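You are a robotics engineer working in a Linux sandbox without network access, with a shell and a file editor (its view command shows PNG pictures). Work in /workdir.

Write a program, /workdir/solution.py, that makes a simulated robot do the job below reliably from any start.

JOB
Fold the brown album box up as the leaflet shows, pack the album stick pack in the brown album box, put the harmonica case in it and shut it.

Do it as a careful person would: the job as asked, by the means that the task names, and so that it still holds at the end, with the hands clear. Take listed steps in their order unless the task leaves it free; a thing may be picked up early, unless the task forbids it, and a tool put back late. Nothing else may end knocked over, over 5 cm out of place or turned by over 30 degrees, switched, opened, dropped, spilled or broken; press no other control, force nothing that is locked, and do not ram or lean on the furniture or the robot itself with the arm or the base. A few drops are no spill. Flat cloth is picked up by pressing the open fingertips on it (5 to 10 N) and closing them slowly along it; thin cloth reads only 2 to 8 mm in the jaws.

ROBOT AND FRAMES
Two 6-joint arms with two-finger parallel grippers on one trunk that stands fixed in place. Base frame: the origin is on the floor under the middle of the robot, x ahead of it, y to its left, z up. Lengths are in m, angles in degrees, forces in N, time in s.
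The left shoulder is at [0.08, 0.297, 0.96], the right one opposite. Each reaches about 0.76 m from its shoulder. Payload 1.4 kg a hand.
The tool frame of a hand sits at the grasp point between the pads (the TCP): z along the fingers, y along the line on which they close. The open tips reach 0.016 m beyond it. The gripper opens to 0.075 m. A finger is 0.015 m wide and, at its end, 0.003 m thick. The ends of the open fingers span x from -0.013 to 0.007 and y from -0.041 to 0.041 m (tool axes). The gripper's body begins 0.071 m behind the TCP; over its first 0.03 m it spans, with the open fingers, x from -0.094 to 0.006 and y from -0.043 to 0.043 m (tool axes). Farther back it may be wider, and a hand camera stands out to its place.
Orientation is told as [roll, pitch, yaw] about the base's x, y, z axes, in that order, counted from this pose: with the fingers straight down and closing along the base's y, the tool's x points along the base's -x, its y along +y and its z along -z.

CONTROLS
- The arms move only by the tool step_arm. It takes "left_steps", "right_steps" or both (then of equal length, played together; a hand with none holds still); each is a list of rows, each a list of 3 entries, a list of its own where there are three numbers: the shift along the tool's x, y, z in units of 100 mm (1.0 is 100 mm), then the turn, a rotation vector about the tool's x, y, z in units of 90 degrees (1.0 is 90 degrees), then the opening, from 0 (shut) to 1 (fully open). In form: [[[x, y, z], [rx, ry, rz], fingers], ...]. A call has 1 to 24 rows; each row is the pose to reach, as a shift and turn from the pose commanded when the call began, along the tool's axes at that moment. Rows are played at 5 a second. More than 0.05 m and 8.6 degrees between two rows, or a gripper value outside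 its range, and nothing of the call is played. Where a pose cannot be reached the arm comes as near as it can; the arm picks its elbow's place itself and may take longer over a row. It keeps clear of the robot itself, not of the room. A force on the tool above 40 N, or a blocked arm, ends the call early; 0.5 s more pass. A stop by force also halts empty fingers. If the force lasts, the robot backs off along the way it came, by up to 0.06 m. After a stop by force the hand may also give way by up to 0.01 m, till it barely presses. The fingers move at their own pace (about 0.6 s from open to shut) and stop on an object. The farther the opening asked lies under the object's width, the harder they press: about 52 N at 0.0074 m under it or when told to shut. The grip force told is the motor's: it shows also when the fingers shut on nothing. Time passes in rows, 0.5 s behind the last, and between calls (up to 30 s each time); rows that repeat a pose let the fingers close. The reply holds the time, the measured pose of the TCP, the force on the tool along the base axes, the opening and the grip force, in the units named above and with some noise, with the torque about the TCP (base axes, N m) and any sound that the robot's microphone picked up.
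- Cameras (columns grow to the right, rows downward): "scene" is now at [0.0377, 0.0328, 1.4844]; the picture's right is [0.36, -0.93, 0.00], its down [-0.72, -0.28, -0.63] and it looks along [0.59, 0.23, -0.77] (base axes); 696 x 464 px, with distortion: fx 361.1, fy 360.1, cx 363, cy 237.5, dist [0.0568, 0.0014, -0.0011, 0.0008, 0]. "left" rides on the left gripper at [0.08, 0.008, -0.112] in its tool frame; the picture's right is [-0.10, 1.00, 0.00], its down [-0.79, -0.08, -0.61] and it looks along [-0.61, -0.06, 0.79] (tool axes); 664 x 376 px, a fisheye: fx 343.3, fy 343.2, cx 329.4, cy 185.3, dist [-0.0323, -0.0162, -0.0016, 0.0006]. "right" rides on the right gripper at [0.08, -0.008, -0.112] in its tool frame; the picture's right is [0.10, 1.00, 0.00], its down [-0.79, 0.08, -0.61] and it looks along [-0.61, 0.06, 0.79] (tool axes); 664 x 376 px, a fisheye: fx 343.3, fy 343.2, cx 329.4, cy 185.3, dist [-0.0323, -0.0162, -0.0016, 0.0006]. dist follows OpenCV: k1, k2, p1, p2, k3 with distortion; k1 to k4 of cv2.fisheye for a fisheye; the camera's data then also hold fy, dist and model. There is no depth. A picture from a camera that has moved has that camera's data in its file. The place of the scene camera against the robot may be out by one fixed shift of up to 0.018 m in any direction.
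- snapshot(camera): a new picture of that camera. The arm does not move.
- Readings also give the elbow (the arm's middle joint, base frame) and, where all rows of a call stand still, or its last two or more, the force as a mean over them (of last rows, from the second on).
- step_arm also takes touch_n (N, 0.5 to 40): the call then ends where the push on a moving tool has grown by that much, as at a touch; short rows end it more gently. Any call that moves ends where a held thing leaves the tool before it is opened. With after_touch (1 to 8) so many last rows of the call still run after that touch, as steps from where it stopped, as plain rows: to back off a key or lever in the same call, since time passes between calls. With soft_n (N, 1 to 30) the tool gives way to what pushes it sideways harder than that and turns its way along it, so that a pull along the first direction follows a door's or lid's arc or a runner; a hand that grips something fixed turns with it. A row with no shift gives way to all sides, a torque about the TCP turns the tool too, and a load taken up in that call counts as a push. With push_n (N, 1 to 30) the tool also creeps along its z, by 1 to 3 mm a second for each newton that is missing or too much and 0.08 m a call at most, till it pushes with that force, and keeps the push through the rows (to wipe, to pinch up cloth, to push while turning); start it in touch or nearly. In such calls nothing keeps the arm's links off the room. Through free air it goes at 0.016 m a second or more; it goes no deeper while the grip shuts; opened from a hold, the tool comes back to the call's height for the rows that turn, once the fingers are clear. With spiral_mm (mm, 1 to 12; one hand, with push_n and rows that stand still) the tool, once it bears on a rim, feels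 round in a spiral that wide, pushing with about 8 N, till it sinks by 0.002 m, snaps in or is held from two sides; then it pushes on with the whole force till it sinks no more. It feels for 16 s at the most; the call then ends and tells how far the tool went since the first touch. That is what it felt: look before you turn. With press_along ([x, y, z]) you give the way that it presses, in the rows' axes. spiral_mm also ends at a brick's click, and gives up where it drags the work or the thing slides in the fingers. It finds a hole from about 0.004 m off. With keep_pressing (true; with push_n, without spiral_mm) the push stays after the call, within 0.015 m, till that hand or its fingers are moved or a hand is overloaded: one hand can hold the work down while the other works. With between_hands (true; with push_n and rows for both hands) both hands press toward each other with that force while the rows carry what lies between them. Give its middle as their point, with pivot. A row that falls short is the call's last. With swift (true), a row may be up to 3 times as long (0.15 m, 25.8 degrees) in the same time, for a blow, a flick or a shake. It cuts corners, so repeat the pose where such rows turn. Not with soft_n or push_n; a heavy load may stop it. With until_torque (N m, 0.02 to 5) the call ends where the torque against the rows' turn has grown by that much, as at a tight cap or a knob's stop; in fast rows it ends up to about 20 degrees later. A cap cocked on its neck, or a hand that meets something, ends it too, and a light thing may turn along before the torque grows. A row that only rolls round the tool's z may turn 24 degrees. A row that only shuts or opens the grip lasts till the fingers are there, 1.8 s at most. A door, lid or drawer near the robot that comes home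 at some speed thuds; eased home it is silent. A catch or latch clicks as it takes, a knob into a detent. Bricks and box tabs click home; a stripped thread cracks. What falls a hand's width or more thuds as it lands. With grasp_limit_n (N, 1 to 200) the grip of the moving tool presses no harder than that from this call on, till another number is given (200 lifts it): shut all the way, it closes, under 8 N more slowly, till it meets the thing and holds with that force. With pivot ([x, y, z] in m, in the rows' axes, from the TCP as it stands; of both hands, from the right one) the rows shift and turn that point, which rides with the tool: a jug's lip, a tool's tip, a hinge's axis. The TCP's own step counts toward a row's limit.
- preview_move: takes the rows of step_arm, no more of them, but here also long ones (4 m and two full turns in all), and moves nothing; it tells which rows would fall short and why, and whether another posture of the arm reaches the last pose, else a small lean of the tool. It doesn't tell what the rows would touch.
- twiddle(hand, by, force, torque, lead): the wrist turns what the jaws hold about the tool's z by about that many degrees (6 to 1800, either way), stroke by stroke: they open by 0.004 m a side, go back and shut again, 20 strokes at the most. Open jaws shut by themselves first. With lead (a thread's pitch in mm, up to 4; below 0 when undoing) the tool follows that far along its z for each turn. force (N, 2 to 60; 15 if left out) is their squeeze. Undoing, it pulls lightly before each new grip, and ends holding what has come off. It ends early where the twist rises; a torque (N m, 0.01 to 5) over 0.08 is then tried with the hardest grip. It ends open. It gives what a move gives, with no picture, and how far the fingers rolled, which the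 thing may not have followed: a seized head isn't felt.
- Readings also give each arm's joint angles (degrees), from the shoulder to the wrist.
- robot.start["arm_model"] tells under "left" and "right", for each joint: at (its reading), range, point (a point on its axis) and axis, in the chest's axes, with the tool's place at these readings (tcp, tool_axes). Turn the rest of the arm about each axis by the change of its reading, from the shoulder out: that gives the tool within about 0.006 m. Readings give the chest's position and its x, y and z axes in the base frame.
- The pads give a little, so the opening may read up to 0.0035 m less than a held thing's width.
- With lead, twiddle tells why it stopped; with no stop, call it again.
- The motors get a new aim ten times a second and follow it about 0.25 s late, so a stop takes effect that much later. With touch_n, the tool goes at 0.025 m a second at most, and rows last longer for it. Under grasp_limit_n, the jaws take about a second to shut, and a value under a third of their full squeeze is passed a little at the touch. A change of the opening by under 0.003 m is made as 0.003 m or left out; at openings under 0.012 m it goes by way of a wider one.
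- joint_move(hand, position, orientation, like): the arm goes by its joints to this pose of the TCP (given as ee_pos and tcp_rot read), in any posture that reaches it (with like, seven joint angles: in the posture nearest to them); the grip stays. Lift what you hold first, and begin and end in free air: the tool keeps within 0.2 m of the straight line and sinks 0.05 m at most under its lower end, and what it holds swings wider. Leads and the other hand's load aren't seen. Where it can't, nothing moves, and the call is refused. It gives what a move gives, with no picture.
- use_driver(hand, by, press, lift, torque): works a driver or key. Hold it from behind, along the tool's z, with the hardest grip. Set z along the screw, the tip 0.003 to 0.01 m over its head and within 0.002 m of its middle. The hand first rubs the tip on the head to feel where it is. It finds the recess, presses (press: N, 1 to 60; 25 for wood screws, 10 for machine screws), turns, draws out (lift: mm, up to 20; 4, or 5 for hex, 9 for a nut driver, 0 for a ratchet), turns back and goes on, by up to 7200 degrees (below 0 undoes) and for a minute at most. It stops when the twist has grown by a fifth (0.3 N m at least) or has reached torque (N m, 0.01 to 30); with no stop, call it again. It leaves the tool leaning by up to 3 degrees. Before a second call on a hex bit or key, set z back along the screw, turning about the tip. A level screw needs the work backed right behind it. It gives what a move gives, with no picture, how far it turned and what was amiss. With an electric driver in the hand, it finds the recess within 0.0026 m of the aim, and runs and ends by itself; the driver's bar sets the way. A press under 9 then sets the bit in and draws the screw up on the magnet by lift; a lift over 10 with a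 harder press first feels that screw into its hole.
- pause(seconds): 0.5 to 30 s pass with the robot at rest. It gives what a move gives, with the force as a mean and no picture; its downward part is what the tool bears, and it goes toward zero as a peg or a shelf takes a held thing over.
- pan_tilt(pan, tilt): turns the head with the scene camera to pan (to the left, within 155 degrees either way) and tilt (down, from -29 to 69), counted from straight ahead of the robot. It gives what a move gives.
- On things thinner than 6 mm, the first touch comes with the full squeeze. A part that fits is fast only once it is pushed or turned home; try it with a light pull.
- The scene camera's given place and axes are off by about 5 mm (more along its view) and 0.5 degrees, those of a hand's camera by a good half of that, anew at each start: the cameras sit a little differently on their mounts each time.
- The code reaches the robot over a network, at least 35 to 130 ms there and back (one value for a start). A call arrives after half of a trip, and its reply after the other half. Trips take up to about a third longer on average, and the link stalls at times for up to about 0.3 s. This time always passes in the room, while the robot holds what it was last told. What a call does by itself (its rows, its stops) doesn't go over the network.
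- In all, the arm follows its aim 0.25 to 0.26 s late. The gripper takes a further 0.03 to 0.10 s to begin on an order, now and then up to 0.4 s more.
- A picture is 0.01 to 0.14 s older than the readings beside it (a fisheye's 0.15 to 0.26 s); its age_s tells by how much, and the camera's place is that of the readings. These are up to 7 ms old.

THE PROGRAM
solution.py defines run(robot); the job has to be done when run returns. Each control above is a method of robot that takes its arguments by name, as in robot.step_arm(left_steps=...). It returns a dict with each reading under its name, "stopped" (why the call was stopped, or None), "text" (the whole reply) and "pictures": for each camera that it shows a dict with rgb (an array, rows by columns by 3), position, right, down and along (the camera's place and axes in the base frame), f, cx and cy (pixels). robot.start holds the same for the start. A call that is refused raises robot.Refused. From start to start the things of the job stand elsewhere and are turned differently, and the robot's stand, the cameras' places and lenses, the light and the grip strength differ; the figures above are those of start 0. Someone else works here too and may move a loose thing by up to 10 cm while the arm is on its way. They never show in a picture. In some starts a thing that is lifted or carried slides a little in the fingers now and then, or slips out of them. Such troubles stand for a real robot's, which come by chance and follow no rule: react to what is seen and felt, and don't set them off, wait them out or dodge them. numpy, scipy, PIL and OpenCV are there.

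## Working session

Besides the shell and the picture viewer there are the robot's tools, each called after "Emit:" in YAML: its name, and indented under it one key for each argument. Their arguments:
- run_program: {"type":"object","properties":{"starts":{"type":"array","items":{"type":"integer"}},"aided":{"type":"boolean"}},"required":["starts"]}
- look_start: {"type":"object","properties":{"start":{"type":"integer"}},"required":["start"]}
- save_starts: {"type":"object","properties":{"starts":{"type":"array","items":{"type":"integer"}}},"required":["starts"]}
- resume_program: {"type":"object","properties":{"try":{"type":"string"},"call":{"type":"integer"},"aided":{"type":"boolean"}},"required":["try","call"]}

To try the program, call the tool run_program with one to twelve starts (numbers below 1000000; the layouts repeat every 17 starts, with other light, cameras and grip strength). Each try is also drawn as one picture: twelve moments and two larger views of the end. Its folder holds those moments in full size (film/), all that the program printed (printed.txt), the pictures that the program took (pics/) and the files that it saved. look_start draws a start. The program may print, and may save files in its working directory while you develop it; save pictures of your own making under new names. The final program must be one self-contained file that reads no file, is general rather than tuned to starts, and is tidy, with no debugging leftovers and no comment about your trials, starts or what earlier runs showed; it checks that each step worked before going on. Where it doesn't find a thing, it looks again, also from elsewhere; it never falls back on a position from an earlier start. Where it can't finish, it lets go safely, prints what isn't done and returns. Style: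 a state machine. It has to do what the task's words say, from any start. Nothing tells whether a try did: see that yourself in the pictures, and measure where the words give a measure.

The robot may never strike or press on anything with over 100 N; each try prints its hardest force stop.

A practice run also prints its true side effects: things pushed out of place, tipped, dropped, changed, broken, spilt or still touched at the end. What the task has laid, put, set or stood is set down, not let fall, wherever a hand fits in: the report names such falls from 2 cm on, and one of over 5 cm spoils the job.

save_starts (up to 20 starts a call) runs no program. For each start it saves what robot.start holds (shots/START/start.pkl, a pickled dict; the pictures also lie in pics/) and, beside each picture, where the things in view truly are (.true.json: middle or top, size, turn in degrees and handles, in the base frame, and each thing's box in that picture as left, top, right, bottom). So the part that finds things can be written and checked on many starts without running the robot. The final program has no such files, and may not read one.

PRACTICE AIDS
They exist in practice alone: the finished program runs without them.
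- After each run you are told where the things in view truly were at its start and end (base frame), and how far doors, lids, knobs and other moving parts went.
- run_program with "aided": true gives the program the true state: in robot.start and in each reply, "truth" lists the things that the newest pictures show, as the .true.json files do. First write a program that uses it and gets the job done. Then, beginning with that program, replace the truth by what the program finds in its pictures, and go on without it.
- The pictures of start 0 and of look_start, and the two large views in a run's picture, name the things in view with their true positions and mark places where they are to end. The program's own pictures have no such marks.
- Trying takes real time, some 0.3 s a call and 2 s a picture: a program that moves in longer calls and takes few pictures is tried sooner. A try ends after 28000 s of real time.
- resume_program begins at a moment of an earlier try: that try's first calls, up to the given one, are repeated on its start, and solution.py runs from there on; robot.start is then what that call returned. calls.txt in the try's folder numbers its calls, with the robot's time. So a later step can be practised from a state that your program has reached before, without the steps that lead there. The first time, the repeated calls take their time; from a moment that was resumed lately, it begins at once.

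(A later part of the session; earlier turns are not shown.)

```bash
cd /workdir/dev; rm -f /tmp/m.png; cat > t.py <<'E'
from tools import *
ims=[]
for s in range(17):
    d=pickle.load(open(f'/workdir/shots/{s}/start.pkl','rb')); c=d['pictures']['scene']
    print(s,c['rgb'].shape,c['f'],c['position'],d['pictures']['left']['rgb'].shape,d['pictures']['left']['f'],end=' | ')
    im=ortho(c,(0,0),0,(0.0,0.9),(-0.65,0.35),0.0033)
    for b in BASE.values(): cv2.circle(im,(int((0.65-b[1])/0.0033),int((0.9-b[0])/0.0033)),int(0.5/0.0033),(0,255,0),1)
    cv2.putText(im,str(s),(5,20),0,0.7,(0,0,255),2); ims.append(im)
ims+= [ims[0]*0]*3
cv2.imwrite('/tmp/m.png',np.vstack([np.hstack(ims[i*5:i*5+5]) for i in range(4)]))
E
python3 t.py
```

```text
0 (464, 696, 3) 361.1 [0.038 0.033 1.484] (376, 664, 3) 343.3 | 1 (464, 696, 3) 272.4 [ 0.036 -0.005  1.475] (376, 664, 3) 343.3 | 2 (464, 696, 3) 325.6 [0.029 0.002 1.469] (376, 664, 3) 343.3 | 3 (464, 696, 3) 290.0 [0.033 0.03  1.477] (376, 664, 3) 343.3 | 4 (464, 696, 3) 284.9 [ 0.027 -0.003  1.467] (376, 664, 3) 343.3 | 5 (464, 696, 3) 356.6 [ 0.029 -0.004  1.469] (376, 664, 3) 343.3 | 6 (464, 696, 3) 359.8 [ 0.024 -0.008  1.465] (376, 664, 3) 343.3 | 7 (464, 696, 3) 299.5 [ 0.023 -0.008  1.464] (376, 664, 3) 343.3 | 8 (464, 696, 3) 302.3 [0.026 0.013 1.467] (376, 664, 3) 343.3 | 9 (464, 696, 3) 363.6 [0.034 0.033 1.48 ] (376, 664, 3) 343.3 | 10 (464, 696, 3) 359.8 [0.03  0.007 1.47 ] (376, 664, 3) 343.3 | 11 (464, 696, 3) 290.1 [0.033 0.026 1.476] (376, 664, 3) 343.3 | 12 (464, 696, 3) 261.8 [0.025 0.024 1.468] (376, 664, 3) 343.3 | 13 (464, 696, 3) 305.0 [0.034 0.01  1.474] (376, 664, 3) 343.3 | 14 (464, 696, 3) 344.1 [0.035 0.    1.474] (376, 664, 3) 343.3 | 15 (464, 696, 3) 344.8 [0.031 0.002 1.471] (376, 664, 3) 343.3 | 16 (464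, 696, 3) 339.3 [ 0.02  -0.009  1.462] (376, 664, 3) 343.3 | 
```

View /tmp/m.png

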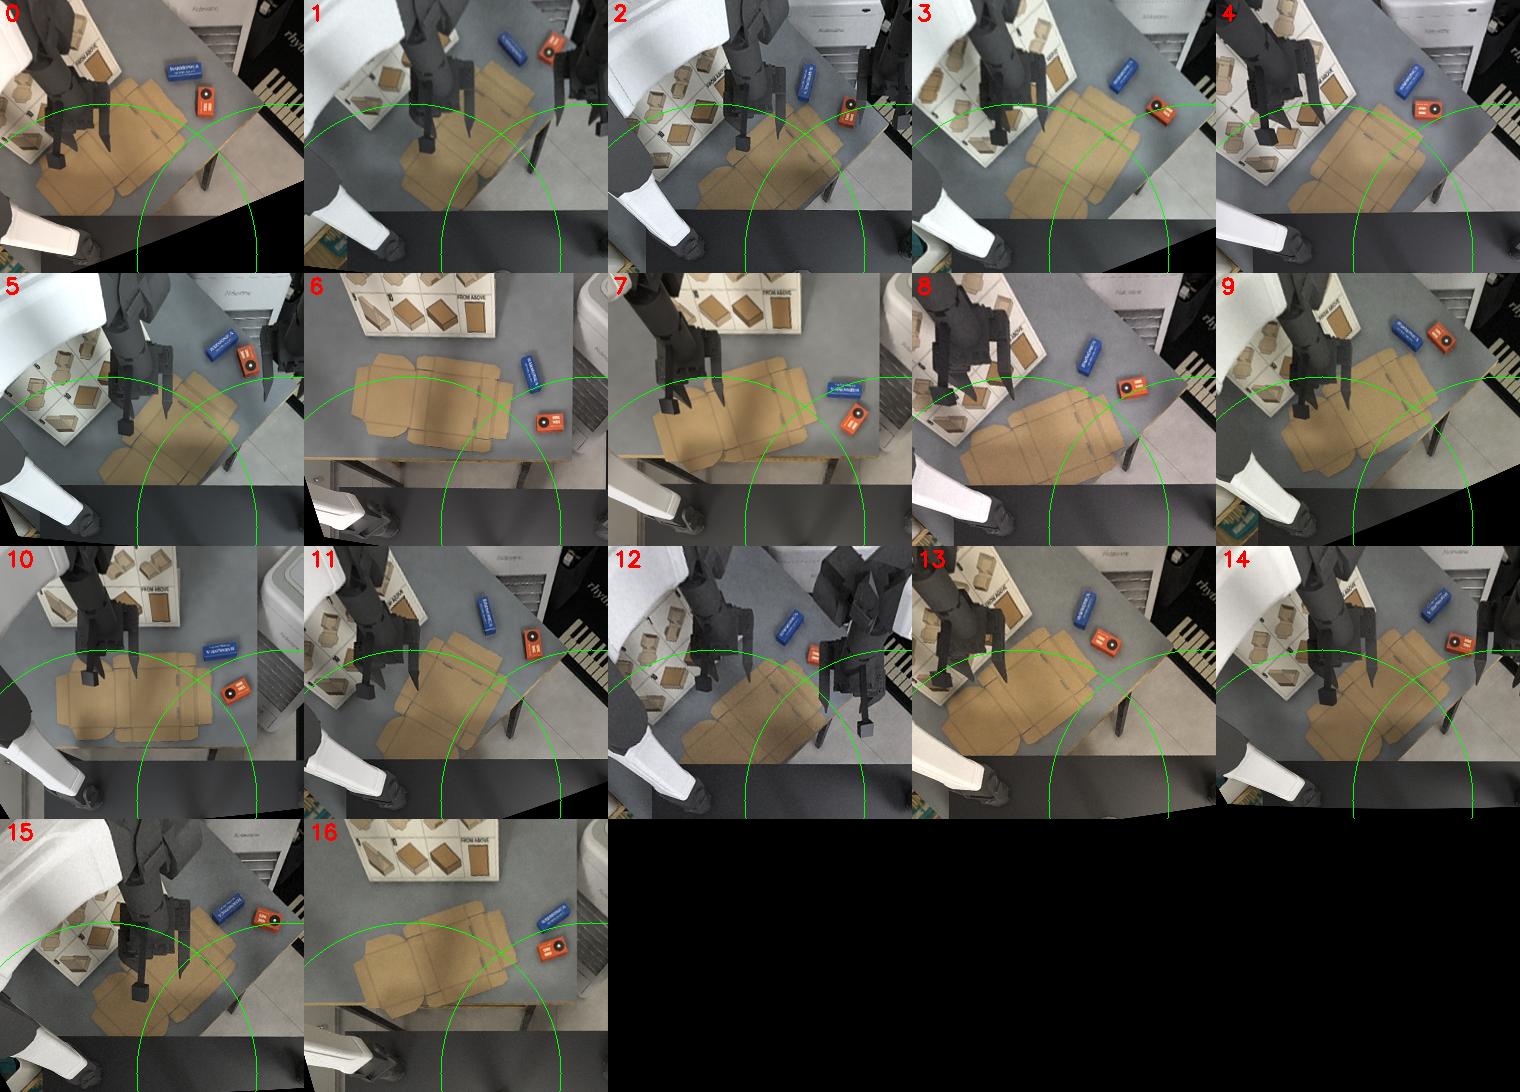

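```bash
cd /workdir/dev && cat >> base1.py <<'E'
def fk(hand,q):
    O=[];A=[]
    R=Rz(q[0]); p=BASE[hand].copy(); O.append(p); A.append(R[:,2])
    p=p+R@[0.02,0,0]; R=R@Ry(q[1]); O.append(p); A.append(R[:,1])
    p=p+R@[0,0,0.264]; R=R@Ry(q[2]-90); O.append(p); A.append(R[:,1])
    p=p+R@[0.245,0,0.06]; R=R@Ry(q[3]); O.append(p); A.append(R[:,1])
    p=p+R@[0.074,0,0]; R=R@Rz(90-q[4]); O.append(p); A.append(-R[:,2])
    R=R@Rx(q[5]); O.append(p); A.append(R[:,0])
    p=p+R@[0.1663,0,-0.044]; R=R@np.array([[0,0,1],[0,1,0],[-1,0,0.]])
    return p,R,np.array(O),np.array(A)
KP=np.array([80,80,80,10,10,10.]); FR=np.array([0.3,0.85,0.6,0.7,0.25,0.3])
def jv(h,q,pt):
    p,R,O,A=fk(h,q); return np.cross(A,p+R@pt-O).T
class Rig2(Rig):
    def q(s,h): return ik(h,*s.meas(h))[0]
    def pt(s,h,pt): p,R=s.meas(h); return p+R@pt
    def force(s,h,pt):
        q=s.q(h); e=ik(h,*s.cmd[h])[0]-q
        return np.linalg.lstsq((jv(h,q,pt).T)/(KP*FR)[:,None],np.radians(e)/FR,rcond=None)[0],e
    def soft(s,h,pt,way,v=0.05,w=30,start=None,hold=0):
        """way: (point, R, force, grip)"""
        p,R=s.meas(h); t=p+R@pt if start is None else start; F=s.F.get(h,np.zeros(3)); g=s.grip[h]; Q=[ik(h,t-R@pt,R)[0]]; Fs=[]; G=[]
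        for t1,R1,F1,g1 in way:
            rv=Rot.from_matrix(R.T@R1).as_rotvec(); F1=np.array(F1,float)
            n=max(1,int(np.ceil(max(np.linalg.norm(t1-t)/(v*0.2),np.degrees(np.linalg.norm(rv))/(w*0.2),np.linalg.norm(F1-F)/3))))
            for i in range(1,n+1):
                Ri=R@Rot.from_rotvec(rv*i/n).as_matrix(); Q.append(ik(h,t+(t1-t)*i/n-Ri@pt,Ri)[0]); Fs.append(F+(F1-F)*i/n); G.append(g+(g1-g)*i/n)
            t,R,F,g=t1,R1,F1,g1
        s.F[h]=F; D=[]; sg=s.sg.get(h,np.zeros(6))
        for i in range(1,len(Q)):
            sg=np.clip(sg+(Q[i]-Q[i-1])/0.1,-1,1)
            qc=Q[i]+sg*FR+np.degrees(jv(h,Q[i],pt).T@Fs[i-1]/KP)
            D.append(fk(h,qc)[:2]+(G[i-1],))
        s.sg[h]=sg; D+=[D[-1]]*hold
        for i in range(0,len(D),24):
            p0,Rc=s.cmd[h]
            r=s.call('step_arm',**{h+'_steps':[[(Rc.T@(p-p0)*10).tolist(),(Rot.from_matrix(Rc.T@R).as_rotvec()/(np.pi/2)).tolist(),float(np.clip(g,0,1))] for p,R,g in D[i:i+24]]})
            p,R,g=D[i:i+24][-1]; s.cmd[h]=(p,R); s.grip[h]=g; s.rec('soft')
            short=[l for l in r['text'].split('\n') if 'out of reach' in l]
            if r['stopped'] or short:
                P('STOP',r['stopped'],short); s.cmd[h]=s.meas(h); return r
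        return r
    F={}; sg={}
E
cat > e1.py <<'E'
def run(robot):
    g=Rig2(robot); T=things(robot.start['truth']); B=Frame(T['box']['centre'],T['box']['yaw'])
    for h in BASE: g.jm(h,g.tip(h)+[0,0,0.005],g.meas(h)[1])
    def rep(tag,h='right'):
        pt=PT if h=='right' else TIP; F,e=g.force(h,pt)
        P(g.n,tag,'pt',B.inv(g.pt(h,pt)).round(1),'F',(B.R.T@F).round(1),'e',e.round(1),state(g.r['truth']))
    tilt={44:10,43:25,52:40}[int(B.yaw)]
    RL=ori(B.yaw-90,0); RR=ori(B.yaw,tilt,-90)
    PT=TIP+[0,0.039*np.sign(-RR[2,1]),0]; V=lambda x,y,z:B.R@[x,y,z]; O=V(0,0,0)
    g.soft('left',TIP,[(B(75,40,100),RL,O,0),(B(75,40,12),RL,O,0)],v=0.15); rep('above','left')
    g.soft('right',PT,[(B(-185,-30,100),RR,O,1),(B(-162,-30,10),RR,O,1)],v=0.15); rep('above')
    g.snap('scene')
    g.soft('left',TIP,[(B(75,40,3),RL,O,0),(B(75,40,2),RL,V(0,0,-12),0)]); rep('hold','left')
    g.soft('right',PT,[(B(-162,-30,0),RR,V(0,0,-3),1)]); rep('land'); z0=B.inv(g.pt('right',PT))[2]
    g.snap('right')
    for x in (-154,-148,-144,-140):
        g.soft('right',PT,[(B(x,-30,z0),RR,V(2,0,-1.5),1)],v=0.03); rep('in')
    x0=B.inv(g.pt('right',PT))[0]
    g.soft('right',PT,[(B(x0,-30,z0),RR,V(5,0,-1.5),1)],v=0.03); rep('push')
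    x0=B.inv(g.pt('right',PT))[0]
    g.snap('right')
    for a in (5,12,25,45):
        a=np.radians(a)
        g.soft('right',PT,[(B(x0+50*(1-np.cos(a)),-30,z0+50*np.sin(a)),RR,V(4*np.cos(a),0,0.5-2*np.sin(a)),1)],v=0.03); rep('up')
    g.snap('right'); g.snap('scene')
    for x in (-105,-90,-75,-60):
        g.soft('right',PT,[(B(x,-30,24),RR,O,1)],v=0.06); rep('fold %d'%x)
        g.soft('right',PT,[(B(-135,-30,20),RR,O,1)],v=0.1); rep('   back')
    g.snap('scene')
    for i in range(2): g.call('pause',seconds=3); rep('wait')
E
cat base0.py base1.py e1.py > ../solution.py
```

```text
(no output)
```

Emit:
run_program:
  starts: [15,14]
  aided: true

```text
start 15: the program ran to its end; ended at 42 s after 31 calls; force stops 0; side effects: merch box is still touched; picture: runs/009_start15/film.png
truly, at the start (base frame, m): brown album box middle [0.42, 0.071, 0.741], turned 44.0 degrees; album stick pack middle [0.562, -0.223, 0.749], turned 72.0 degrees; brown album box inside top [0.419, 0.072, 0.743], turned 44.0 degrees; harmonica case middle [0.596, -0.094, 0.751], turned 129.0 degrees; brown album box left back ear middle [0.26, 0.062, 0.741], turned to 0.0 degrees (shut 90.0, open 0.0); brown album box left lid wing middle [0.194, 0.144, 0.741], turned to 0.0 degrees (shut 90.0, open 0.0); brown album box back wall middle [0.346, 0.147, 0.741], turned to -0.0 degrees (shut 90.0, open 0.0); brown album box left side middle [0.334, -0.014, 0.741], turned to 0.0 degrees (shut 90.0, open 0.0); brown album box lid middle [0.275, 0.219, 0.741], turned to 0.0 degrees (shut 90.0, open 0.0); brown album box lid flap middle [0.208, 0.288, 0.741], turned to 0.0 degrees (shut 90.0, open 0.0); brown album box left front ear middle [0.409, -0.09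, 0.741], turned to -0.0 degrees (shut 90.0, open 0.0); brown album box right back ear middle [0.433, 0.231, 0.741], turned to 0.0 degrees (shut 90.0, open 0.0); brown album box right lid wing middle [0.352, 0.299, 0.741], turned to 0.0 degrees (shut 90.0, open 0.0); brown album box front wall middle [0.495, -0.005, 0.741], turned to -0.0 degrees (shut 90.0, open 0.0); brown album box right side middle [0.507, 0.156, 0.741], turned to 0.0 degrees (shut 90.0, open 0.0); brown album box wall top middle [0.514, -0.025, 0.741], turned to -0.0 degrees (shut 90.0, open 0.0)
truly, at the end (base frame, m): brown album box middle [0.42, 0.071, 0.741], turned 45.0 degrees; album stick pack middle [0.562, -0.223, 0.749], turned 72.0 degrees; brown album box inside top [0.419, 0.072, 0.743], turned 45.0 degrees; harmonica case middle [0.596, -0.094, 0.751], turned 129.0 degrees; brown album box left side middle [0.334, -0.014, 0.742], turned to 0.5 degrees (shut 90.0, open 0.0); brown album box right side middle [0.507, 0.156, 0.742], turned to 0.1 degrees (shut 90.0, open 0.0); brown album box right back ear middle [0.433, 0.231, 0.742], turned to 0.1 degrees (shut 90.0, open 0.0); brown album box left front ear middle [0.409, -0.09, 0.742], turned to -0.0 degrees (shut 90.0, open 0.0); brown album box back wall middle [0.346, 0.147, 0.741], turned to 0.1 degrees (shut 90.0, open 0.0); brown album box front wall middle [0.495, -0.005, 0.742], turned to -0.0 degrees (shut 90.0, open 0.0); brown album box left back ear middle [0.26, 0.062, 0.742], turned to 0.0 degrees (shut 90.0, open 0.0); brown album box wall top middle [0.514, -0.024, 0.742], turned to -0.0 degrees (shut 90.0, open 0.0); brown album box right front ear middle [0.582, 0.079, 0.742], turned to -0.0 degrees (shut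 90.0, open 0.0); brown album box right lid wing middle [0.352, 0.299, 0.742], turned to 0.0 degrees (shut 90.0, open 0.0); brown album box inner wall middle [0.534, -0.044, 0.742], turned to -0.0 degrees (shut 90.0, open 0.0); brown album box lid middle [0.275, 0.219, 0.742], turned to -0.1 degrees (shut 90.0, open 0.0)
truly, parts that move: brown album box left back ear turns from 90 (shut) to 0 (open) degrees: 0 at the start, 0 to 0 on the way, 0 at the end; brown album box left lid wing turns from 90 (shut) to 0 (open) degrees: 0 at the start, 0 to 0 on the way, 0 at the end; brown album box back wall turns from 90 (shut) to 0 (open) degrees: -0 at the start, -0 to 0.1 on the way, 0.1 at the end; brown album box left side turns from 90 (shut) to 0 (open) degrees: 0 at the start, 0 to 5.5 on the way, 0.5 at the end; brown album box lid turns from 90 (shut) to 0 (open) degrees: 0 at the start, -0.1 to 0 on the way, -0.1 at the end; brown album box lid flap turns from 90 (shut) to 0 (open) degrees: 0 at the start, 0 to 0 on the way, 0 at the end; brown album box left front ear turns from 90 (shut) to 0 (open) degrees: -0 at the start, -0 to -0 on the way, -0 at the end; brown album box right back ear turns from 90 (shut) to 0 (open) degrees: 0 at the start, 0 to 0.1 on the way, 0.1 at the end

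start 14: the program ran to its end; ended at 39 s after 31 calls; force stops 0; side effects: merch box is still touched; picture: runs/009_start14/film.png
truly, at the start (base frame, m): brown album box middle [0.432, 0.086, 0.741], turned 43.0 degrees; album stick pack middle [0.564, -0.139, 0.749], turned -105.0 degrees; brown album box inside top [0.43, 0.088, 0.743], turned 43.0 degrees; harmonica case middle [0.692, -0.058, 0.751], turned 138.0 degrees; brown album box back wall middle [0.359, 0.164, 0.741], turned to -0.0 degrees (shut 90.0, open 0.0); brown album box left back ear middle [0.271, 0.08, 0.741], turned to 0.0 degrees (shut 90.0, open 0.0); brown album box lid middle [0.289, 0.237, 0.741], turned to 0.0 degrees (shut 90.0, open 0.0); brown album box left lid wing middle [0.207, 0.163, 0.741], turned to 0.0 degrees (shut 90.0, open 0.0); brown album box left side middle [0.343, 0.003, 0.741], turned to 0.0 degrees (shut 90.0, open 0.0); brown album box left front ear middle [0.417, -0.075, 0.741], turned to -0.0 degrees (shut 90.0, open 0.0); brown album box right back ear middle [0.447, 0.246, 0.741], turned to 0.0 degrees (shut 90.0, open 0.0); brown album box lid flap middle [0.223, 0.307, 0.741], turned to 0.0 degrees (shut 90.0, open 0.0); brown album box right lid wing middle [0.368, 0.315, 0.741], turned to 0.0 degrees (shut 90.0, open 0.0); brown album box right side middle [0.52, 0.169, 0.741], turned to 0.0 degrees (shut 90.0, open 0.0); brown album box front wall middle [0.505, 0.009, 0.741], turned to -0.0 degrees (shut 90.0, open 0.0); brown album box wall top middle [0.524, -0.011, 0.741], turned to -0.0 degrees (shut 90.0, open 0.0)
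truly, at the end (base frame, m): brown album box middle [0.432, 0.086, 0.741], turned 43.0 degrees; album stick pack middle [0.564, -0.139, 0.749], turned -105.0 degrees; brown album box inside top [0.431, 0.087, 0.743], turned 43.0 degrees; harmonica case middle [0.692, -0.058, 0.751], turned 138.0 degrees; brown album box left side middle [0.344, 0.003, 0.742], turned to 0.9 degrees (shut 90.0, open 0.0); brown album box right side middle [0.52, 0.169, 0.742], turned to 0.1 degrees (shut 90.0, open 0.0); brown album box right back ear middle [0.447, 0.246, 0.742], turned to 0.1 degrees (shut 90.0, open 0.0); brown album box left front ear middle [0.417, -0.075, 0.742], turned to -0.0 degrees (shut 90.0, open 0.0); brown album box back wall middle [0.359, 0.164, 0.741], turned to 0.1 degrees (shut 90.0, open 0.0); brown album box front wall middle [0.505, 0.009, 0.742], turned to -0.0 degrees (shut 90.0, open 0.0); brown album box left back ear middle [0.271, 0.08, 0.742], turned to 0.0 degrees (shut 90.0, open 0.0); brown album box wall top middle [0.524, -0.011, 0.742], turned to -0.0 degrees (shut 90.0, open 0.0); brown album box right front ear middle [0.593, 0.091, 0.742], turned to -0.0 degrees (shut 90.0, open 0.0); brown album box right lid wing middle [0.368, 0.315, 0.741], turned to 0.0 degrees (shut 90.0, open 0.0); brown album box inner wall middle [0.543, -0.031, 0.742], turned to -0.0 degrees (shut 90.0, open 0.0); brown album box lid middle [0.29, 0.237, 0.742], turned to -0.1 degrees (shut 90.0, open 0.0)
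truly, parts that move: brown album box back wall turns from 90 (shut) to 0 (open) degrees: -0 at the start, -0 to 0.1 on the way, 0.1 at the end; brown album box left back ear turns from 90 (shut) to 0 (open) degrees: 0 at the start, 0 to 0 on the way, 0 at the end; brown album box lid turns from 90 (shut) to 0 (open) degrees: 0 at the start, -0.1 to 0 on the way, -0.1 at the end; brown album box left lid wing turns from 90 (shut) to 0 (open) degrees: 0 at the start, 0 to 0 on the way, 0 at the end; brown album box left side turns from 90 (shut) to 0 (open) degrees: 0 at the start, 0 to 0.9 on the way, 0.9 at the end; brown album box left front ear turns from 90 (shut) to 0 (open) degrees: -0 at the start, -0 to -0 on the way, -0 at the end; brown album box right back ear turns from 90 (shut) to 0 (open) degrees: 0 at the start, 0 to 0.1 on the way, 0.1 at the end; brown album box lid flap turns from 90 (shut) to 0 (open) degrees: 0 at the start, 0 to 0 on the way, 0 at the end
```

```bash
cd /workdir/runs; for d in $(ls -d * | tail -2); do echo $d; cat $d/log.txt; ls $d/pics/*.png | xargs -n1 basename | xargs; done
```

```text
009_start14
3 above pt [77.7 42.7 10.9] F [-0.3 -0.  -2.3] e [-0.   1.  -0.  -0.2  0.6  0.1]  box [0.432, 0.086, 0.741] 43.0 t0
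4 above pt [-161.9  -29.9    9.8] F [ 2.7  0.8 -5.5] e [ 0.4  0.6 -0.2 -1.2  0.5  0.5]  box [0.432, 0.086, 0.741] 43.0 t0
6 hold pt [74.7 42.4  1.9] F [ -0.1  -0.6 -13.1] e [-0.3  4.2  1.3 -3.8  1.7 -0.3]  box [0.432, 0.086, 0.741] 43.0 t0
7 land pt [-166.3  -29.6    1.6] F [  4.2   1.7 -12.2] e [ 0.4  2.   1.4 -1.5  1.1  0.1]  box [0.432, 0.086, 0.741] 43.0 t0
9 in pt [-164.8  -30.3    2.1] F [ 6.6  1.5 -9.4] e [ 0.5  1.5 -0.8 -6.2  0.4  0.8]  box [0.432, 0.086, 0.741] 43.0 t0
10 in pt [-164.5  -29.7    1.8] F [ 6.9  1.6 -9.6] e [ 0.5  1.9 -1.5 -6.6  0.4  0.8]  box [0.432, 0.086, 0.741] 43.0 t0
11 in pt [-142.9  -31.     2.9] F [ 3.7  0.9 -5.4] e [ 0.3  1.2 -1.1 -2.6  0.3  0.6]  box [0.432, 0.086, 0.741] 43.0 t0
12 in pt [-142.8  -30.9    2.8] F [ 3.5  1.2 -5.7] e [ 0.4  1.4 -1.3 -2.   0.1  0.8]  box [0.432, 0.086, 0.741] 43.0 t0
13 push pt [-141.7  -31.2    3. ] F [ 7.4  1.6 -7.4] e [ 0.4  0.6 -0.6 -7.3 -0.   1.3]  box [0.432, 0.086, 0.741] 43.0 t0
15 up pt [-141.4  -31.2    4.8] F [2.8 0.  3.1] e [ 0.3 -1.7 -2.  -4.7 -0.7  1.2]  box [0.432, 0.086, 0.741] 43.0 t0
16 up pt [-121.6  -32.5   22.4] F [0.4 0.1 2.6] e [ 0.3 -0.7 -1.7 -1.3 -0.6  0.6] ls=0.9 box [0.432, 0.086, 0.741] 43.0 t0
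17 up pt [-107.8  -32.6   36.5] F [-1.5 -0.3  2.9] e [ 0.2 -0.9 -0.6  0.5 -0.3 -0.2] ls=0.9 box [0.432, 0.086, 0.741] 43.0 t0
18 up pt [-106.3  -30.9   46.5] F [-1.2 -0.4  2. ] e [ 0.2 -0.7 -0.7  0.8  0.  -0.1] ls=0.9 box [0.432, 0.086, 0.741] 43.0 t0
21 fold -105 pt [-106.   -30.    22.5] F [ 0.2  0.1 -1.9] e [ 0.3  0.7 -0.7  0.7  0.3 -0.2] ls=0.9 box [0.432, 0.086, 0.741] 43.0 t0
22    back pt [-137.4  -29.5   17.6] F [-1.6 -1.   4.5] e [-0.3 -0.9 -0.1 -0.1 -0.1 -0.4] ls=0.9 box [0.432, 0.086, 0.741] 43.0 t0
23 fold -90 pt [-91.2 -29.7  22.4] F [ 0.5  0.2 -2.3] e [ 0.4  0.7 -0.9  1.   0.5  0.4] ls=0.9 box [0.432, 0.086, 0.741] 43.0 t0
24    back pt [-135.   -28.7   19.3] F [-0.7 -0.9  3.4] e [-0.5 -1.1  0.9 -1.1 -0.  -0.4] ls=0.9 box [0.432, 0.086, 0.741] 43.0 t0
25 fold -75 pt [-76.2 -28.8  23. ] F [ 0.8  0.2 -2.6] e [ 0.3  0.7 -0.6  0.6  0.6  0.6] ls=0.9 box [0.432, 0.086, 0.741] 43.0 t0
26    back pt [-135.1  -30.8   19.5] F [-0.5 -0.5  2.2] e [-0.2 -0.9  0.6 -0.6 -0.  -0.2] ls=0.9 box [0.432, 0.086, 0.741] 43.0 t0
27 fold -60 pt [-60.7 -28.5  23.9] F [ 0.5  0.1 -2.2] e [ 0.2  0.9 -0.8  0.8  0.5  0.4] ls=0.9 box [0.432, 0.086, 0.741] 43.0 t0
28    back pt [-136.1  -30.7   18.7] F [-0.9 -0.5  3.5] e [-0.3 -1.   0.5 -0.6 -0.4 -0.4] ls=0.9 box [0.432, 0.086, 0.741] 43.0 t0
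30 wait pt [-137.5  -30.4   18.7] F [-1.1 -0.5  4. ] e [-0.3 -0.8  0.2 -0.6 -0.5 -0.5] ls=0.9 box [0.432, 0.086, 0.741] 43.0 t0
31 wait pt [-137.6  -30.6   18.8] F [-1.  -0.5  3.7] e [-0.3 -0.7  0.1 -0.6 -0.5 -0.5] ls=0.9 box [0.432, 0.086, 0.741] 43.0 t0
000_left.png 000_right.png 000_scene.png 006_scene.png 009_right.png 016_right.png 022_right.png 023_scene.png 033_scene.png
009_start15
3 above pt [76.2 41.3 11.5] F [ 0.1 -0.1 -4.2] e [ 0.2  0.6  0.9 -1.1  0.4  0.2]  box [0.42, 0.071, 0.741] 44.0 t0
4 above pt [-163.8  -30.2    8.6] F [ 0.7  0.1 -2.8] e [ 0.5  0.8 -1.  -0.4  0.6  0.5]  box [0.42, 0.071, 0.741] 44.0 t0
6 hold pt [73.9 41.1  1.8] F [ -0.   -0.  -15.4] e [-0.1  4.1  2.3 -3.7  1.4 -0.3]  box [0.42, 0.071, 0.741] 44.0 t0
7 land pt [-164.5  -30.3    1.3] F [ 1.2  0.8 -7.9] e [ 0.4  1.7  0.3 -1.6  0.8  0.2]  box [0.42, 0.071, 0.741] 44.0 t0
9 in pt [-159.8  -30.     1.8] F [ 2.8  0.7 -4.1] e [ 0.3  0.8 -0.6 -4.1 -0.1  0.6]  box [0.42, 0.071, 0.741] 44.0 t0
10 in pt [-153.  -30.    2.] F [ 3.5  0.9 -4.4] e [ 0.3  1.  -1.  -4.9 -0.3  1. ]  box [0.42, 0.071, 0.741] 44.0 t0
11 in pt [-146.4  -30.3    2. ] F [ 3.2  0.9 -4.2] e [ 0.3  1.  -0.9 -4.4 -0.3  0.8]  box [0.42, 0.071, 0.741] 44.0 t0
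12 in pt [-139.1  -31.2    2.4] F [ 2.9  0.9 -4.4] e [ 0.4  0.9 -0.7 -4.  -0.3  0.8]  box [0.42, 0.071, 0.741] 44.0 t0
13 push pt [-137.4  -31.5    2.9] F [ 5.8  1.1 -5. ] e [ 0.5  0.6 -1.4 -8.1 -0.6  1.4]  box [0.42, 0.071, 0.741] 44.0 t0
15 up pt [-137.9  -31.6    5.2] F [3.9 0.4 1. ] e [ 0.5 -1.  -1.9 -5.2 -0.9  1.4] ls=2.6 box [0.42, 0.071, 0.741] 44.0 t0
16 up pt [-137.1  -31.6    9.2] F [3.8 0.1 2.3] e [ 0.5 -2.  -1.5 -5.2 -0.9  1.4] ls=5.5 box [0.42, 0.071, 0.742] 44.0 t0
17 up pt [-107.8  -33.4   30.3] F [0.9 0.5 1.4] e [ 0.3 -0.8 -0.5 -1.2 -0.8  0.6]  box [0.42, 0.071, 0.741] 45.0 t0
18 up pt [-98.9 -32.5  41. ] F [-0.2  0.5 -0.9] e [ 0.3  0.8 -0.5  0.7 -0.2 -0. ]  box [0.42, 0.071, 0.741] 45.0 t0
21 fold -105 pt [-105.2  -28.8   23.6] F [-0.5 -0.  -0.4] e [ 0.2  0.8 -0.7  0.8  0.2 -0.2]  box [0.42, 0.071, 0.741] 45.0 t0
22    back pt [-135.6  -31.1   18.5] F [ 0.2 -0.4  1. ] e [-0.1 -1.1  0.6 -0.7  0.1 -0.2]  box [0.42, 0.071, 0.741] 45.0 t0
23 fold -90 pt [-91.  -29.   23.8] F [-0.1  0.  -1.2] e [ 0.2  1.  -0.9  0.9  0.4  0.5]  box [0.42, 0.071, 0.741] 45.0 t0
24    back pt [-136.6  -31.2   19.1] F [ 0.2 -0.5  1. ] e [-0.1 -0.9  0.4 -0.7  0.2 -0.3]  box [0.42, 0.071, 0.741] 45.0 t0
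25 fold -75 pt [-74.6 -29.   23.3] F [-0.1  0.1 -1.4] e [ 0.2  0.6 -0.3  0.6  0.3  0.3]  box [0.42, 0.071, 0.741] 45.0 t0
26    back pt [-137.1  -30.8   17.4] F [-0.  -0.5  2.5] e [-0.2 -1.1  0.2 -0.4 -0.1 -0.3]  box [0.42, 0.071, 0.741] 45.0 t0
27 fold -60 pt [-61.3 -29.1  24. ] F [-0.2  0.  -0.9] e [ 0.3  1.1 -1.1  0.9  0.3  0.3]  box [0.42, 0.071, 0.741] 45.0 t0
28    back pt [-137.4  -30.8   18.5] F [ 0.2 -0.3  1.9] e [-0.2 -1.   0.5 -0.9 -0.3 -0.4]  box [0.42, 0.071, 0.741] 45.0 t0
30 wait pt [-137.8  -30.9   18.3] F [ 0.2 -0.3  2. ] e [-0.2 -1.   0.3 -0.8 -0.3 -0.4]  box [0.42, 0.071, 0.741] 45.0 t0
31 wait pt [-137.9  -31.    18.4] F [ 0.2 -0.3  1.9] e [-0.2 -0.9  0.3 -0.8 -0.3 -0.3]  box [0.42, 0.071, 0.741] 45.0 t0
000_left.png 000_right.png 000_scene.png 006_scene.png 009_right.png 016_right.png 022_right.png 023_scene.png 033_scene.png
```

```bash
cd /workdir/dev && cat > e1.py <<'E'
def run(robot):
    g=Rig2(robot); T=things(robot.start['truth']); B=Frame(T['box']['centre'],T['box']['yaw'])
    for h in BASE: g.jm(h,g.tip(h)+[0,0,0.005],g.meas(h)[1])
    def rep(tag,h='right'):
        pt=PT if h=='right' else TIP; F,e=g.force(h,pt)
        P(g.n,tag,'pt',B.inv(g.pt(h,pt)).round(1),'F',(B.R.T@F).round(1),state(g.r['truth']))
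    RL=ori(B.yaw-90,0); V=lambda x,y,z:B.R@[x,y,z]; O=V(0,0,0)
    g.soft('left',TIP,[(B(65,40,100),RL,O,0),(B(65,40,12),RL,O,0)],v=0.15)
    g.soft('left',TIP,[(B(65,40,3),RL,O,0),(B(65,40,2),RL,V(0,0,-16),0)])
    first=True
    for tilt,gr,N in [(7,1,8),(15,1,8),(30,1,8),(50,1,8),(0,0,8),(15,0,8),(7,1,11)]:
        RR=ori(B.yaw,tilt,-90); PT=TIP+[0,(0.0375*gr+0.0015)*np.sign(-RR[2,1]),0]*np.array(1 if tilt else 0)
        P('--- tilt',tilt,'grip',gr,'N',N)
        g.soft('right',PT,[(B(-175,-30,100 if first else 30),RR,O,gr),(B(-156,-30,10),RR,O,gr)],v=0.15)
        if first: g.snap('scene'); first=False
        g.soft('right',PT,[(B(-156,-30,1),RR,V(0,0,-1),gr)],v=0.03); rep('land'); z0=B.inv(g.pt('right',PT))[2]
        g.soft('right',PT,[(B(-154,-30,z0),RR,V(2,0,-1),gr),(B(-140,-30,z0),RR,V(N*0.7,0,-1.5),gr)],v=0.02); rep('in')
        x0,_,z0=B.inv(g.pt('right',PT))
        g.soft('right',PT,[(B(x0,-30,z0),RR,V(N,0,-1.),gr)],v=0.03); rep('push')
        x0,_,z0=B.inv(g.pt('right',PT))
        ok=False
        for a in (4,8,13,20,30):
            a=np.radians(a)
            g.soft('right',PT,[(B(x0+50*(1-np.cos(a)),-30,z0+50*np.sin(a)),RR,V(N*np.cos(a),0,0.5-N*0.5*np.sin(a)),gr)],v=0.02); rep('up')
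            ang=things(g.r['truth'])['left side']['now']
            if ang<0.3*np.degrees(a): break
        else: ok=True
        if ok: break
        g.soft('right',PT,[(g.pt('right',PT)+[0,0,0.01],RR,O,gr)],v=0.1)
    g.snap('right'); g.snap('scene')
    for x in (-110,-95,-80,-65,-50):
        g.soft('right',PT,[(B(x,-30,24),RR,O,gr)],v=0.06); rep('fold %d'%x)
        g.soft('right',PT,[(B(-135,-30,20),RR,O,gr)],v=0.1); rep('   back')
    g.snap('scene')
    for i in range(2): g.call('pause',seconds=3); rep('wait')
E
cat base0.py base1.py e1.py > ../solution.py
```

```text
(no output)
```

Emit:
run_program:
  starts: [14]
  aided: true

```text
start 14: the program crashed; ended at 25 s after 19 calls; force stops 0; side effects: merch box is still touched; picture: runs/010_start14/film.png
truly, at the start (base frame, m): brown album box middle [0.432, 0.086, 0.741], turned 43.0 degrees; album stick pack middle [0.564, -0.139, 0.749], turned -105.0 degrees; brown album box inside top [0.43, 0.088, 0.743], turned 43.0 degrees; harmonica case middle [0.692, -0.058, 0.751], turned 138.0 degrees; brown album box back wall middle [0.359, 0.164, 0.741], turned to -0.0 degrees (shut 90.0, open 0.0); brown album box left back ear middle [0.271, 0.08, 0.741], turned to 0.0 degrees (shut 90.0, open 0.0); brown album box lid middle [0.289, 0.237, 0.741], turned to 0.0 degrees (shut 90.0, open 0.0); brown album box left lid wing middle [0.207, 0.163, 0.741], turned to 0.0 degrees (shut 90.0, open 0.0); brown album box left side middle [0.343, 0.003, 0.741], turned to 0.0 degrees (shut 90.0, open 0.0); brown album box left front ear middle [0.417, -0.075, 0.741], turned to -0.0 degrees (shut 90.0, open 0.0); brown album box right back ear middle [0.447, 0.246, 0.741],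 turned to 0.0 degrees (shut 90.0, open 0.0); brown album box lid flap middle [0.223, 0.307, 0.741], turned to 0.0 degrees (shut 90.0, open 0.0); brown album box right lid wing middle [0.368, 0.315, 0.741], turned to 0.0 degrees (shut 90.0, open 0.0); brown album box right side middle [0.52, 0.169, 0.741], turned to 0.0 degrees (shut 90.0, open 0.0); brown album box front wall middle [0.505, 0.009, 0.741], turned to -0.0 degrees (shut 90.0, open 0.0); brown album box wall top middle [0.524, -0.011, 0.741], turned to -0.0 degrees (shut 90.0, open 0.0)
truly, at the end (base frame, m): brown album box middle [0.436, 0.087, 0.741], turned 45.0 degrees; album stick pack middle [0.564, -0.139, 0.749], turned -105.0 degrees; brown album box inside top [0.435, 0.088, 0.743], turned 45.0 degrees; harmonica case middle [0.692, -0.058, 0.751], turned 138.0 degrees; brown album box left side middle [0.35, 0.001, 0.742], turned to 0.0 degrees (shut 90.0, open 0.0); brown album box right side middle [0.522, 0.173, 0.742], turned to 0.1 degrees (shut 90.0, open 0.0); brown album box right back ear middle [0.447, 0.248, 0.742], turned to 0.1 degrees (shut 90.0, open 0.0); brown album box back wall middle [0.361, 0.162, 0.742], turned to 0.1 degrees (shut 90.0, open 0.0); brown album box left front ear middle [0.426, -0.074, 0.742], turned to -0.0 degrees (shut 90.0, open 0.0); brown album box front wall middle [0.511, 0.012, 0.742], turned to -0.0 degrees (shut 90.0, open 0.0); brown album box wall top middle [0.531, -0.008, 0.742], turned to -0.0 degrees (shut 90.0, open 0.0); brown album box inner wall middle [0.55, -0.027, 0.742], turned to -0.0 degrees (shut 90.0, open 0.0); brown album box left back ear middle [0.276, 0.076, 0.742], turned to 0.1 degrees (shut 90.0, open 0.0); brown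 album box right front ear middle [0.597, 0.097, 0.742], turned to -0.0 degrees (shut 90.0, open 0.0); brown album box right lid wing middle [0.365, 0.314, 0.742], turned to 0.0 degrees (shut 90.0, open 0.0); brown album box lid middle [0.289, 0.234, 0.742], turned to -0.1 degrees (shut 90.0, open 0.0)
truly, parts that move: brown album box back wall turns from 90 (shut) to 0 (open) degrees: -0 at the start, -0 to 0.2 on the way, 0.1 at the end; brown album box left back ear turns from 90 (shut) to 0 (open) degrees: 0 at the start, 0 to 0.1 on the way, 0.1 at the end; brown album box lid turns from 90 (shut) to 0 (open) degrees: 0 at the start, -0.2 to 0 on the way, -0.1 at the end; brown album box left lid wing turns from 90 (shut) to 0 (open) degrees: 0 at the start, 0 to 0 on the way, 0 at the end; brown album box left side turns from 90 (shut) to 0 (open) degrees: 0 at the start, 0 to 8.9 on the way, 0 at the end; brown album box left front ear turns from 90 (shut) to 0 (open) degrees: -0 at the start, -0 to -0 on the way, -0 at the end; brown album box right back ear turns from 90 (shut) to 0 (open) degrees: 0 at the start, 0 to 0.1 on the way, 0.1 at the end; brown album box lid flap turns from 90 (shut) to 0 (open) degrees: 0 at the start, 0 to 0 on the way, 0 at the end
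Traceback (most recent call last):
  File "solution.py", line 180, in run
    g.soft('right',PT,[(B(x0,-30,z0),RR,V(N,0,-1.),gr)],v=0.03); rep('push')
    ~~~~~~^^^^^^^^^^^^^^^^^^^^^^^^^^^^^^^^^^^^^^^^^^^^^^^^^^^^^
  File "solution.py", line 155, in soft
    r=s.call('step_arm',**{h+'_steps':[[(Rc.T@(p-p0)*10).tolist(),(Rot.from_matrix(Rc.T@R).as_rotvec()/(np.pi/2)).tolist(),float(np.clip(g,0,1))] for p,R,g in D[i:i+24]]})
  File "solution.py", line 67, in call
    s.n+=1; s.r=getattr(s.robot,name)(**k); return s.r
                ~~~~~~~~~~~~~~~~~~~~~^^^^^
Refused: row 1 steps farther than a row can; nothing moved
```

```bash
cd /workdir/runs; for d in $(ls -d * | tail -1); do echo $d; cat $d/log.txt; ls $d/pics/*.png | xargs -n1 basename | xargs; done
```

```text
010_start14
--- tilt 7 grip 1 N 8
7 land pt [-158.2  -29.9    0.5] F [ 0.3  0.6 -4.8]  box [0.432, 0.086, 0.741] 43.0 t0
8 in pt [-141.9  -31.2    1.6] F [ 5.6  0.4 -3.4]  box [0.432, 0.086, 0.741] 43.0 t0
9 push pt [-140.5  -31.6    2.6] F [ 8.1  0.6 -1.7]  box [0.432, 0.086, 0.741] 43.0 t0
10 up pt [-140.1  -32.1    5. ] F [ 7.3 -0.1  3.3] ls=2.0 box [0.432, 0.086, 0.741] 43.0 t0
11 up pt [-138.8  -33.1    5.6] F [7.2 0.2 3.7] ls=2.8 box [0.433, 0.087, 0.741] 44.0 t0
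12 up pt [-137.7  -34.6    8.8] F [7.4 0.5 3. ] ls=6.3 box [0.434, 0.087, 0.741] 44.0 t0
13 up pt [-137.2  -34.9   11.2] F [6.8 0.3 4.2] ls=8.9 box [0.434, 0.087, 0.741] 44.0 t0
14 up pt [-81.  -35.2  39.8] F [0.4 0.4 2.1]  box [0.436, 0.087, 0.741] 45.0 t0
--- tilt 15 grip 1 N 8
17 land pt [-156.5  -30.8    1.3] F [ 1.1  1.  -3.2]  box [0.436, 0.087, 0.741] 45.0 t0
18 in pt [-98.3 -34.   15. ] F [ 0.9  0.6 -1.2]  box [0.436, 0.087, 0.741] 45.0 t0
000_left.png 000_right.png 000_scene.png 007_scene.png
```

```bash
cd /workdir/dev && python3 - <<'E'
s=open('base1.py').read()
s=s.replace("""        s.sg[h]=sg; D+=[D[-1]]*hold
""","""        s.sg[h]=sg; D+=[D[-1]]*hold
        E=[]; p,R=s.cmd[h]
        for p1,R1,g in D:
            rv=Rot.from_matrix(R.T@R1).as_rotvec(); n=max(1,int(np.ceil(max(np.linalg.norm(p1-p)/0.045,np.degrees(np.linalg.norm(rv))/8))))
            E+=[(p+(p1-p)*i/n,R@Rot.from_rotvec(rv*i/n).as_matrix(),g) for i in range(1,n+1)]; p,R=p1,R1
        D=E
""")
open('base1.py','w').write(s)
E
cat > e1.py <<'E'
def run(robot):
    g=Rig2(robot); T=things(robot.start['truth']); B=Frame(T['box']['centre'],T['box']['yaw'])
    for h in BASE: g.jm(h,g.tip(h)+[0,0,0.005],g.meas(h)[1])
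    def rep(tag,h='right'):
        pt=PT if h=='right' else TIP; F,e=g.force(h,pt)
        P(g.n,tag,'pt',B.inv(g.pt(h,pt)).round(1),'F',(B.R.T@F).round(1),(B.R.T@g.r[h+'_contact_force']).round(1),state(g.r['truth']))
    RL=ori(B.yaw-90,0); V=lambda x,y,z:B.R@[x,y,z]; O=V(0,0,0)
    ear=B.yaw==43
    hp=(0,50) if ear else (65,0)
    g.soft('left',TIP,[(B(*hp,100),RL,O,0),(B(*hp,12),RL,O,0)],v=0.15)
    g.soft('left',TIP,[(B(*hp,3),RL,O,0),(B(*hp,2),RL,V(0,0,-12 if ear else -25),0)]); rep('hold','left')
    tilt=7; gr=1
    if ear:
        RR=ori(B.yaw+90,tilt,-90); N=4; L=57; H=np.array([-117,-78.5,0]); u=np.array([0,-1.,0]); name='left front ear'
    else:
        RR=ori(B.yaw,tilt,-90); N=13; L=50; H=np.array([-96.5,0,0]); u=np.array([-1.,0,0]); name='left side'
    PT=TIP+[0,0.039*np.sign(-RR[2,1]),0]
    Q=lambda r,z:B(*(H+u*r+[0,0,z])); W=lambda fi,fz:V(*(-u*fi+[0,0,fz]))
    cur=lambda:((B.inv(g.pt('right',PT))-H)@u,B.inv(g.pt('right',PT))[2])
    g.soft('right',PT,[(Q(L+30,100),RR,O,gr),(Q(L+10,10),RR,O,gr)],v=0.15); g.snap('scene')
    g.soft('right',PT,[(Q(L+10,1),RR,W(0,-1),gr)],v=0.03); rep('land'); r0,z0=cur()
    g.soft('right',PT,[(Q(L+8,z0),RR,W(2,-1),gr),(Q(L-6,z0),RR,W(4,-1.5),gr)],v=0.02); rep('in'); r0,z0=cur()
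    g.soft('right',PT,[(Q(r0,z0),RR,W(N,-1.5),gr)],v=0.03); rep('push'); r0,z0=cur()
    for a in (4,8,12,16,20,25,30,40,50):
        a=np.radians(a)
        g.soft('right',PT,[(Q(r0-L*(1-np.cos(a)),z0+L*np.sin(a)),RR,W(N*np.cos(a)**4,-N*0.4*np.sin(a)*np.cos(a)**4),gr)],v=0.03); rep('up')
    g.snap('right'); g.snap('scene')
    for x in (25,10,-5,-20,-35,-50):
        g.soft('right',PT,[(Q(x,24),RR,O,gr)],v=0.06); rep('fold %d'%x)
        g.soft('right',PT,[(Q(45,15),RR,O,gr)],v=0.1); rep('   back')
    g.snap('scene')
    for i in range(3): g.call('pause',seconds=5); rep('wait')
E
cat base0.py base1.py e1.py > ../solution.py
```

```text
(no output)
```

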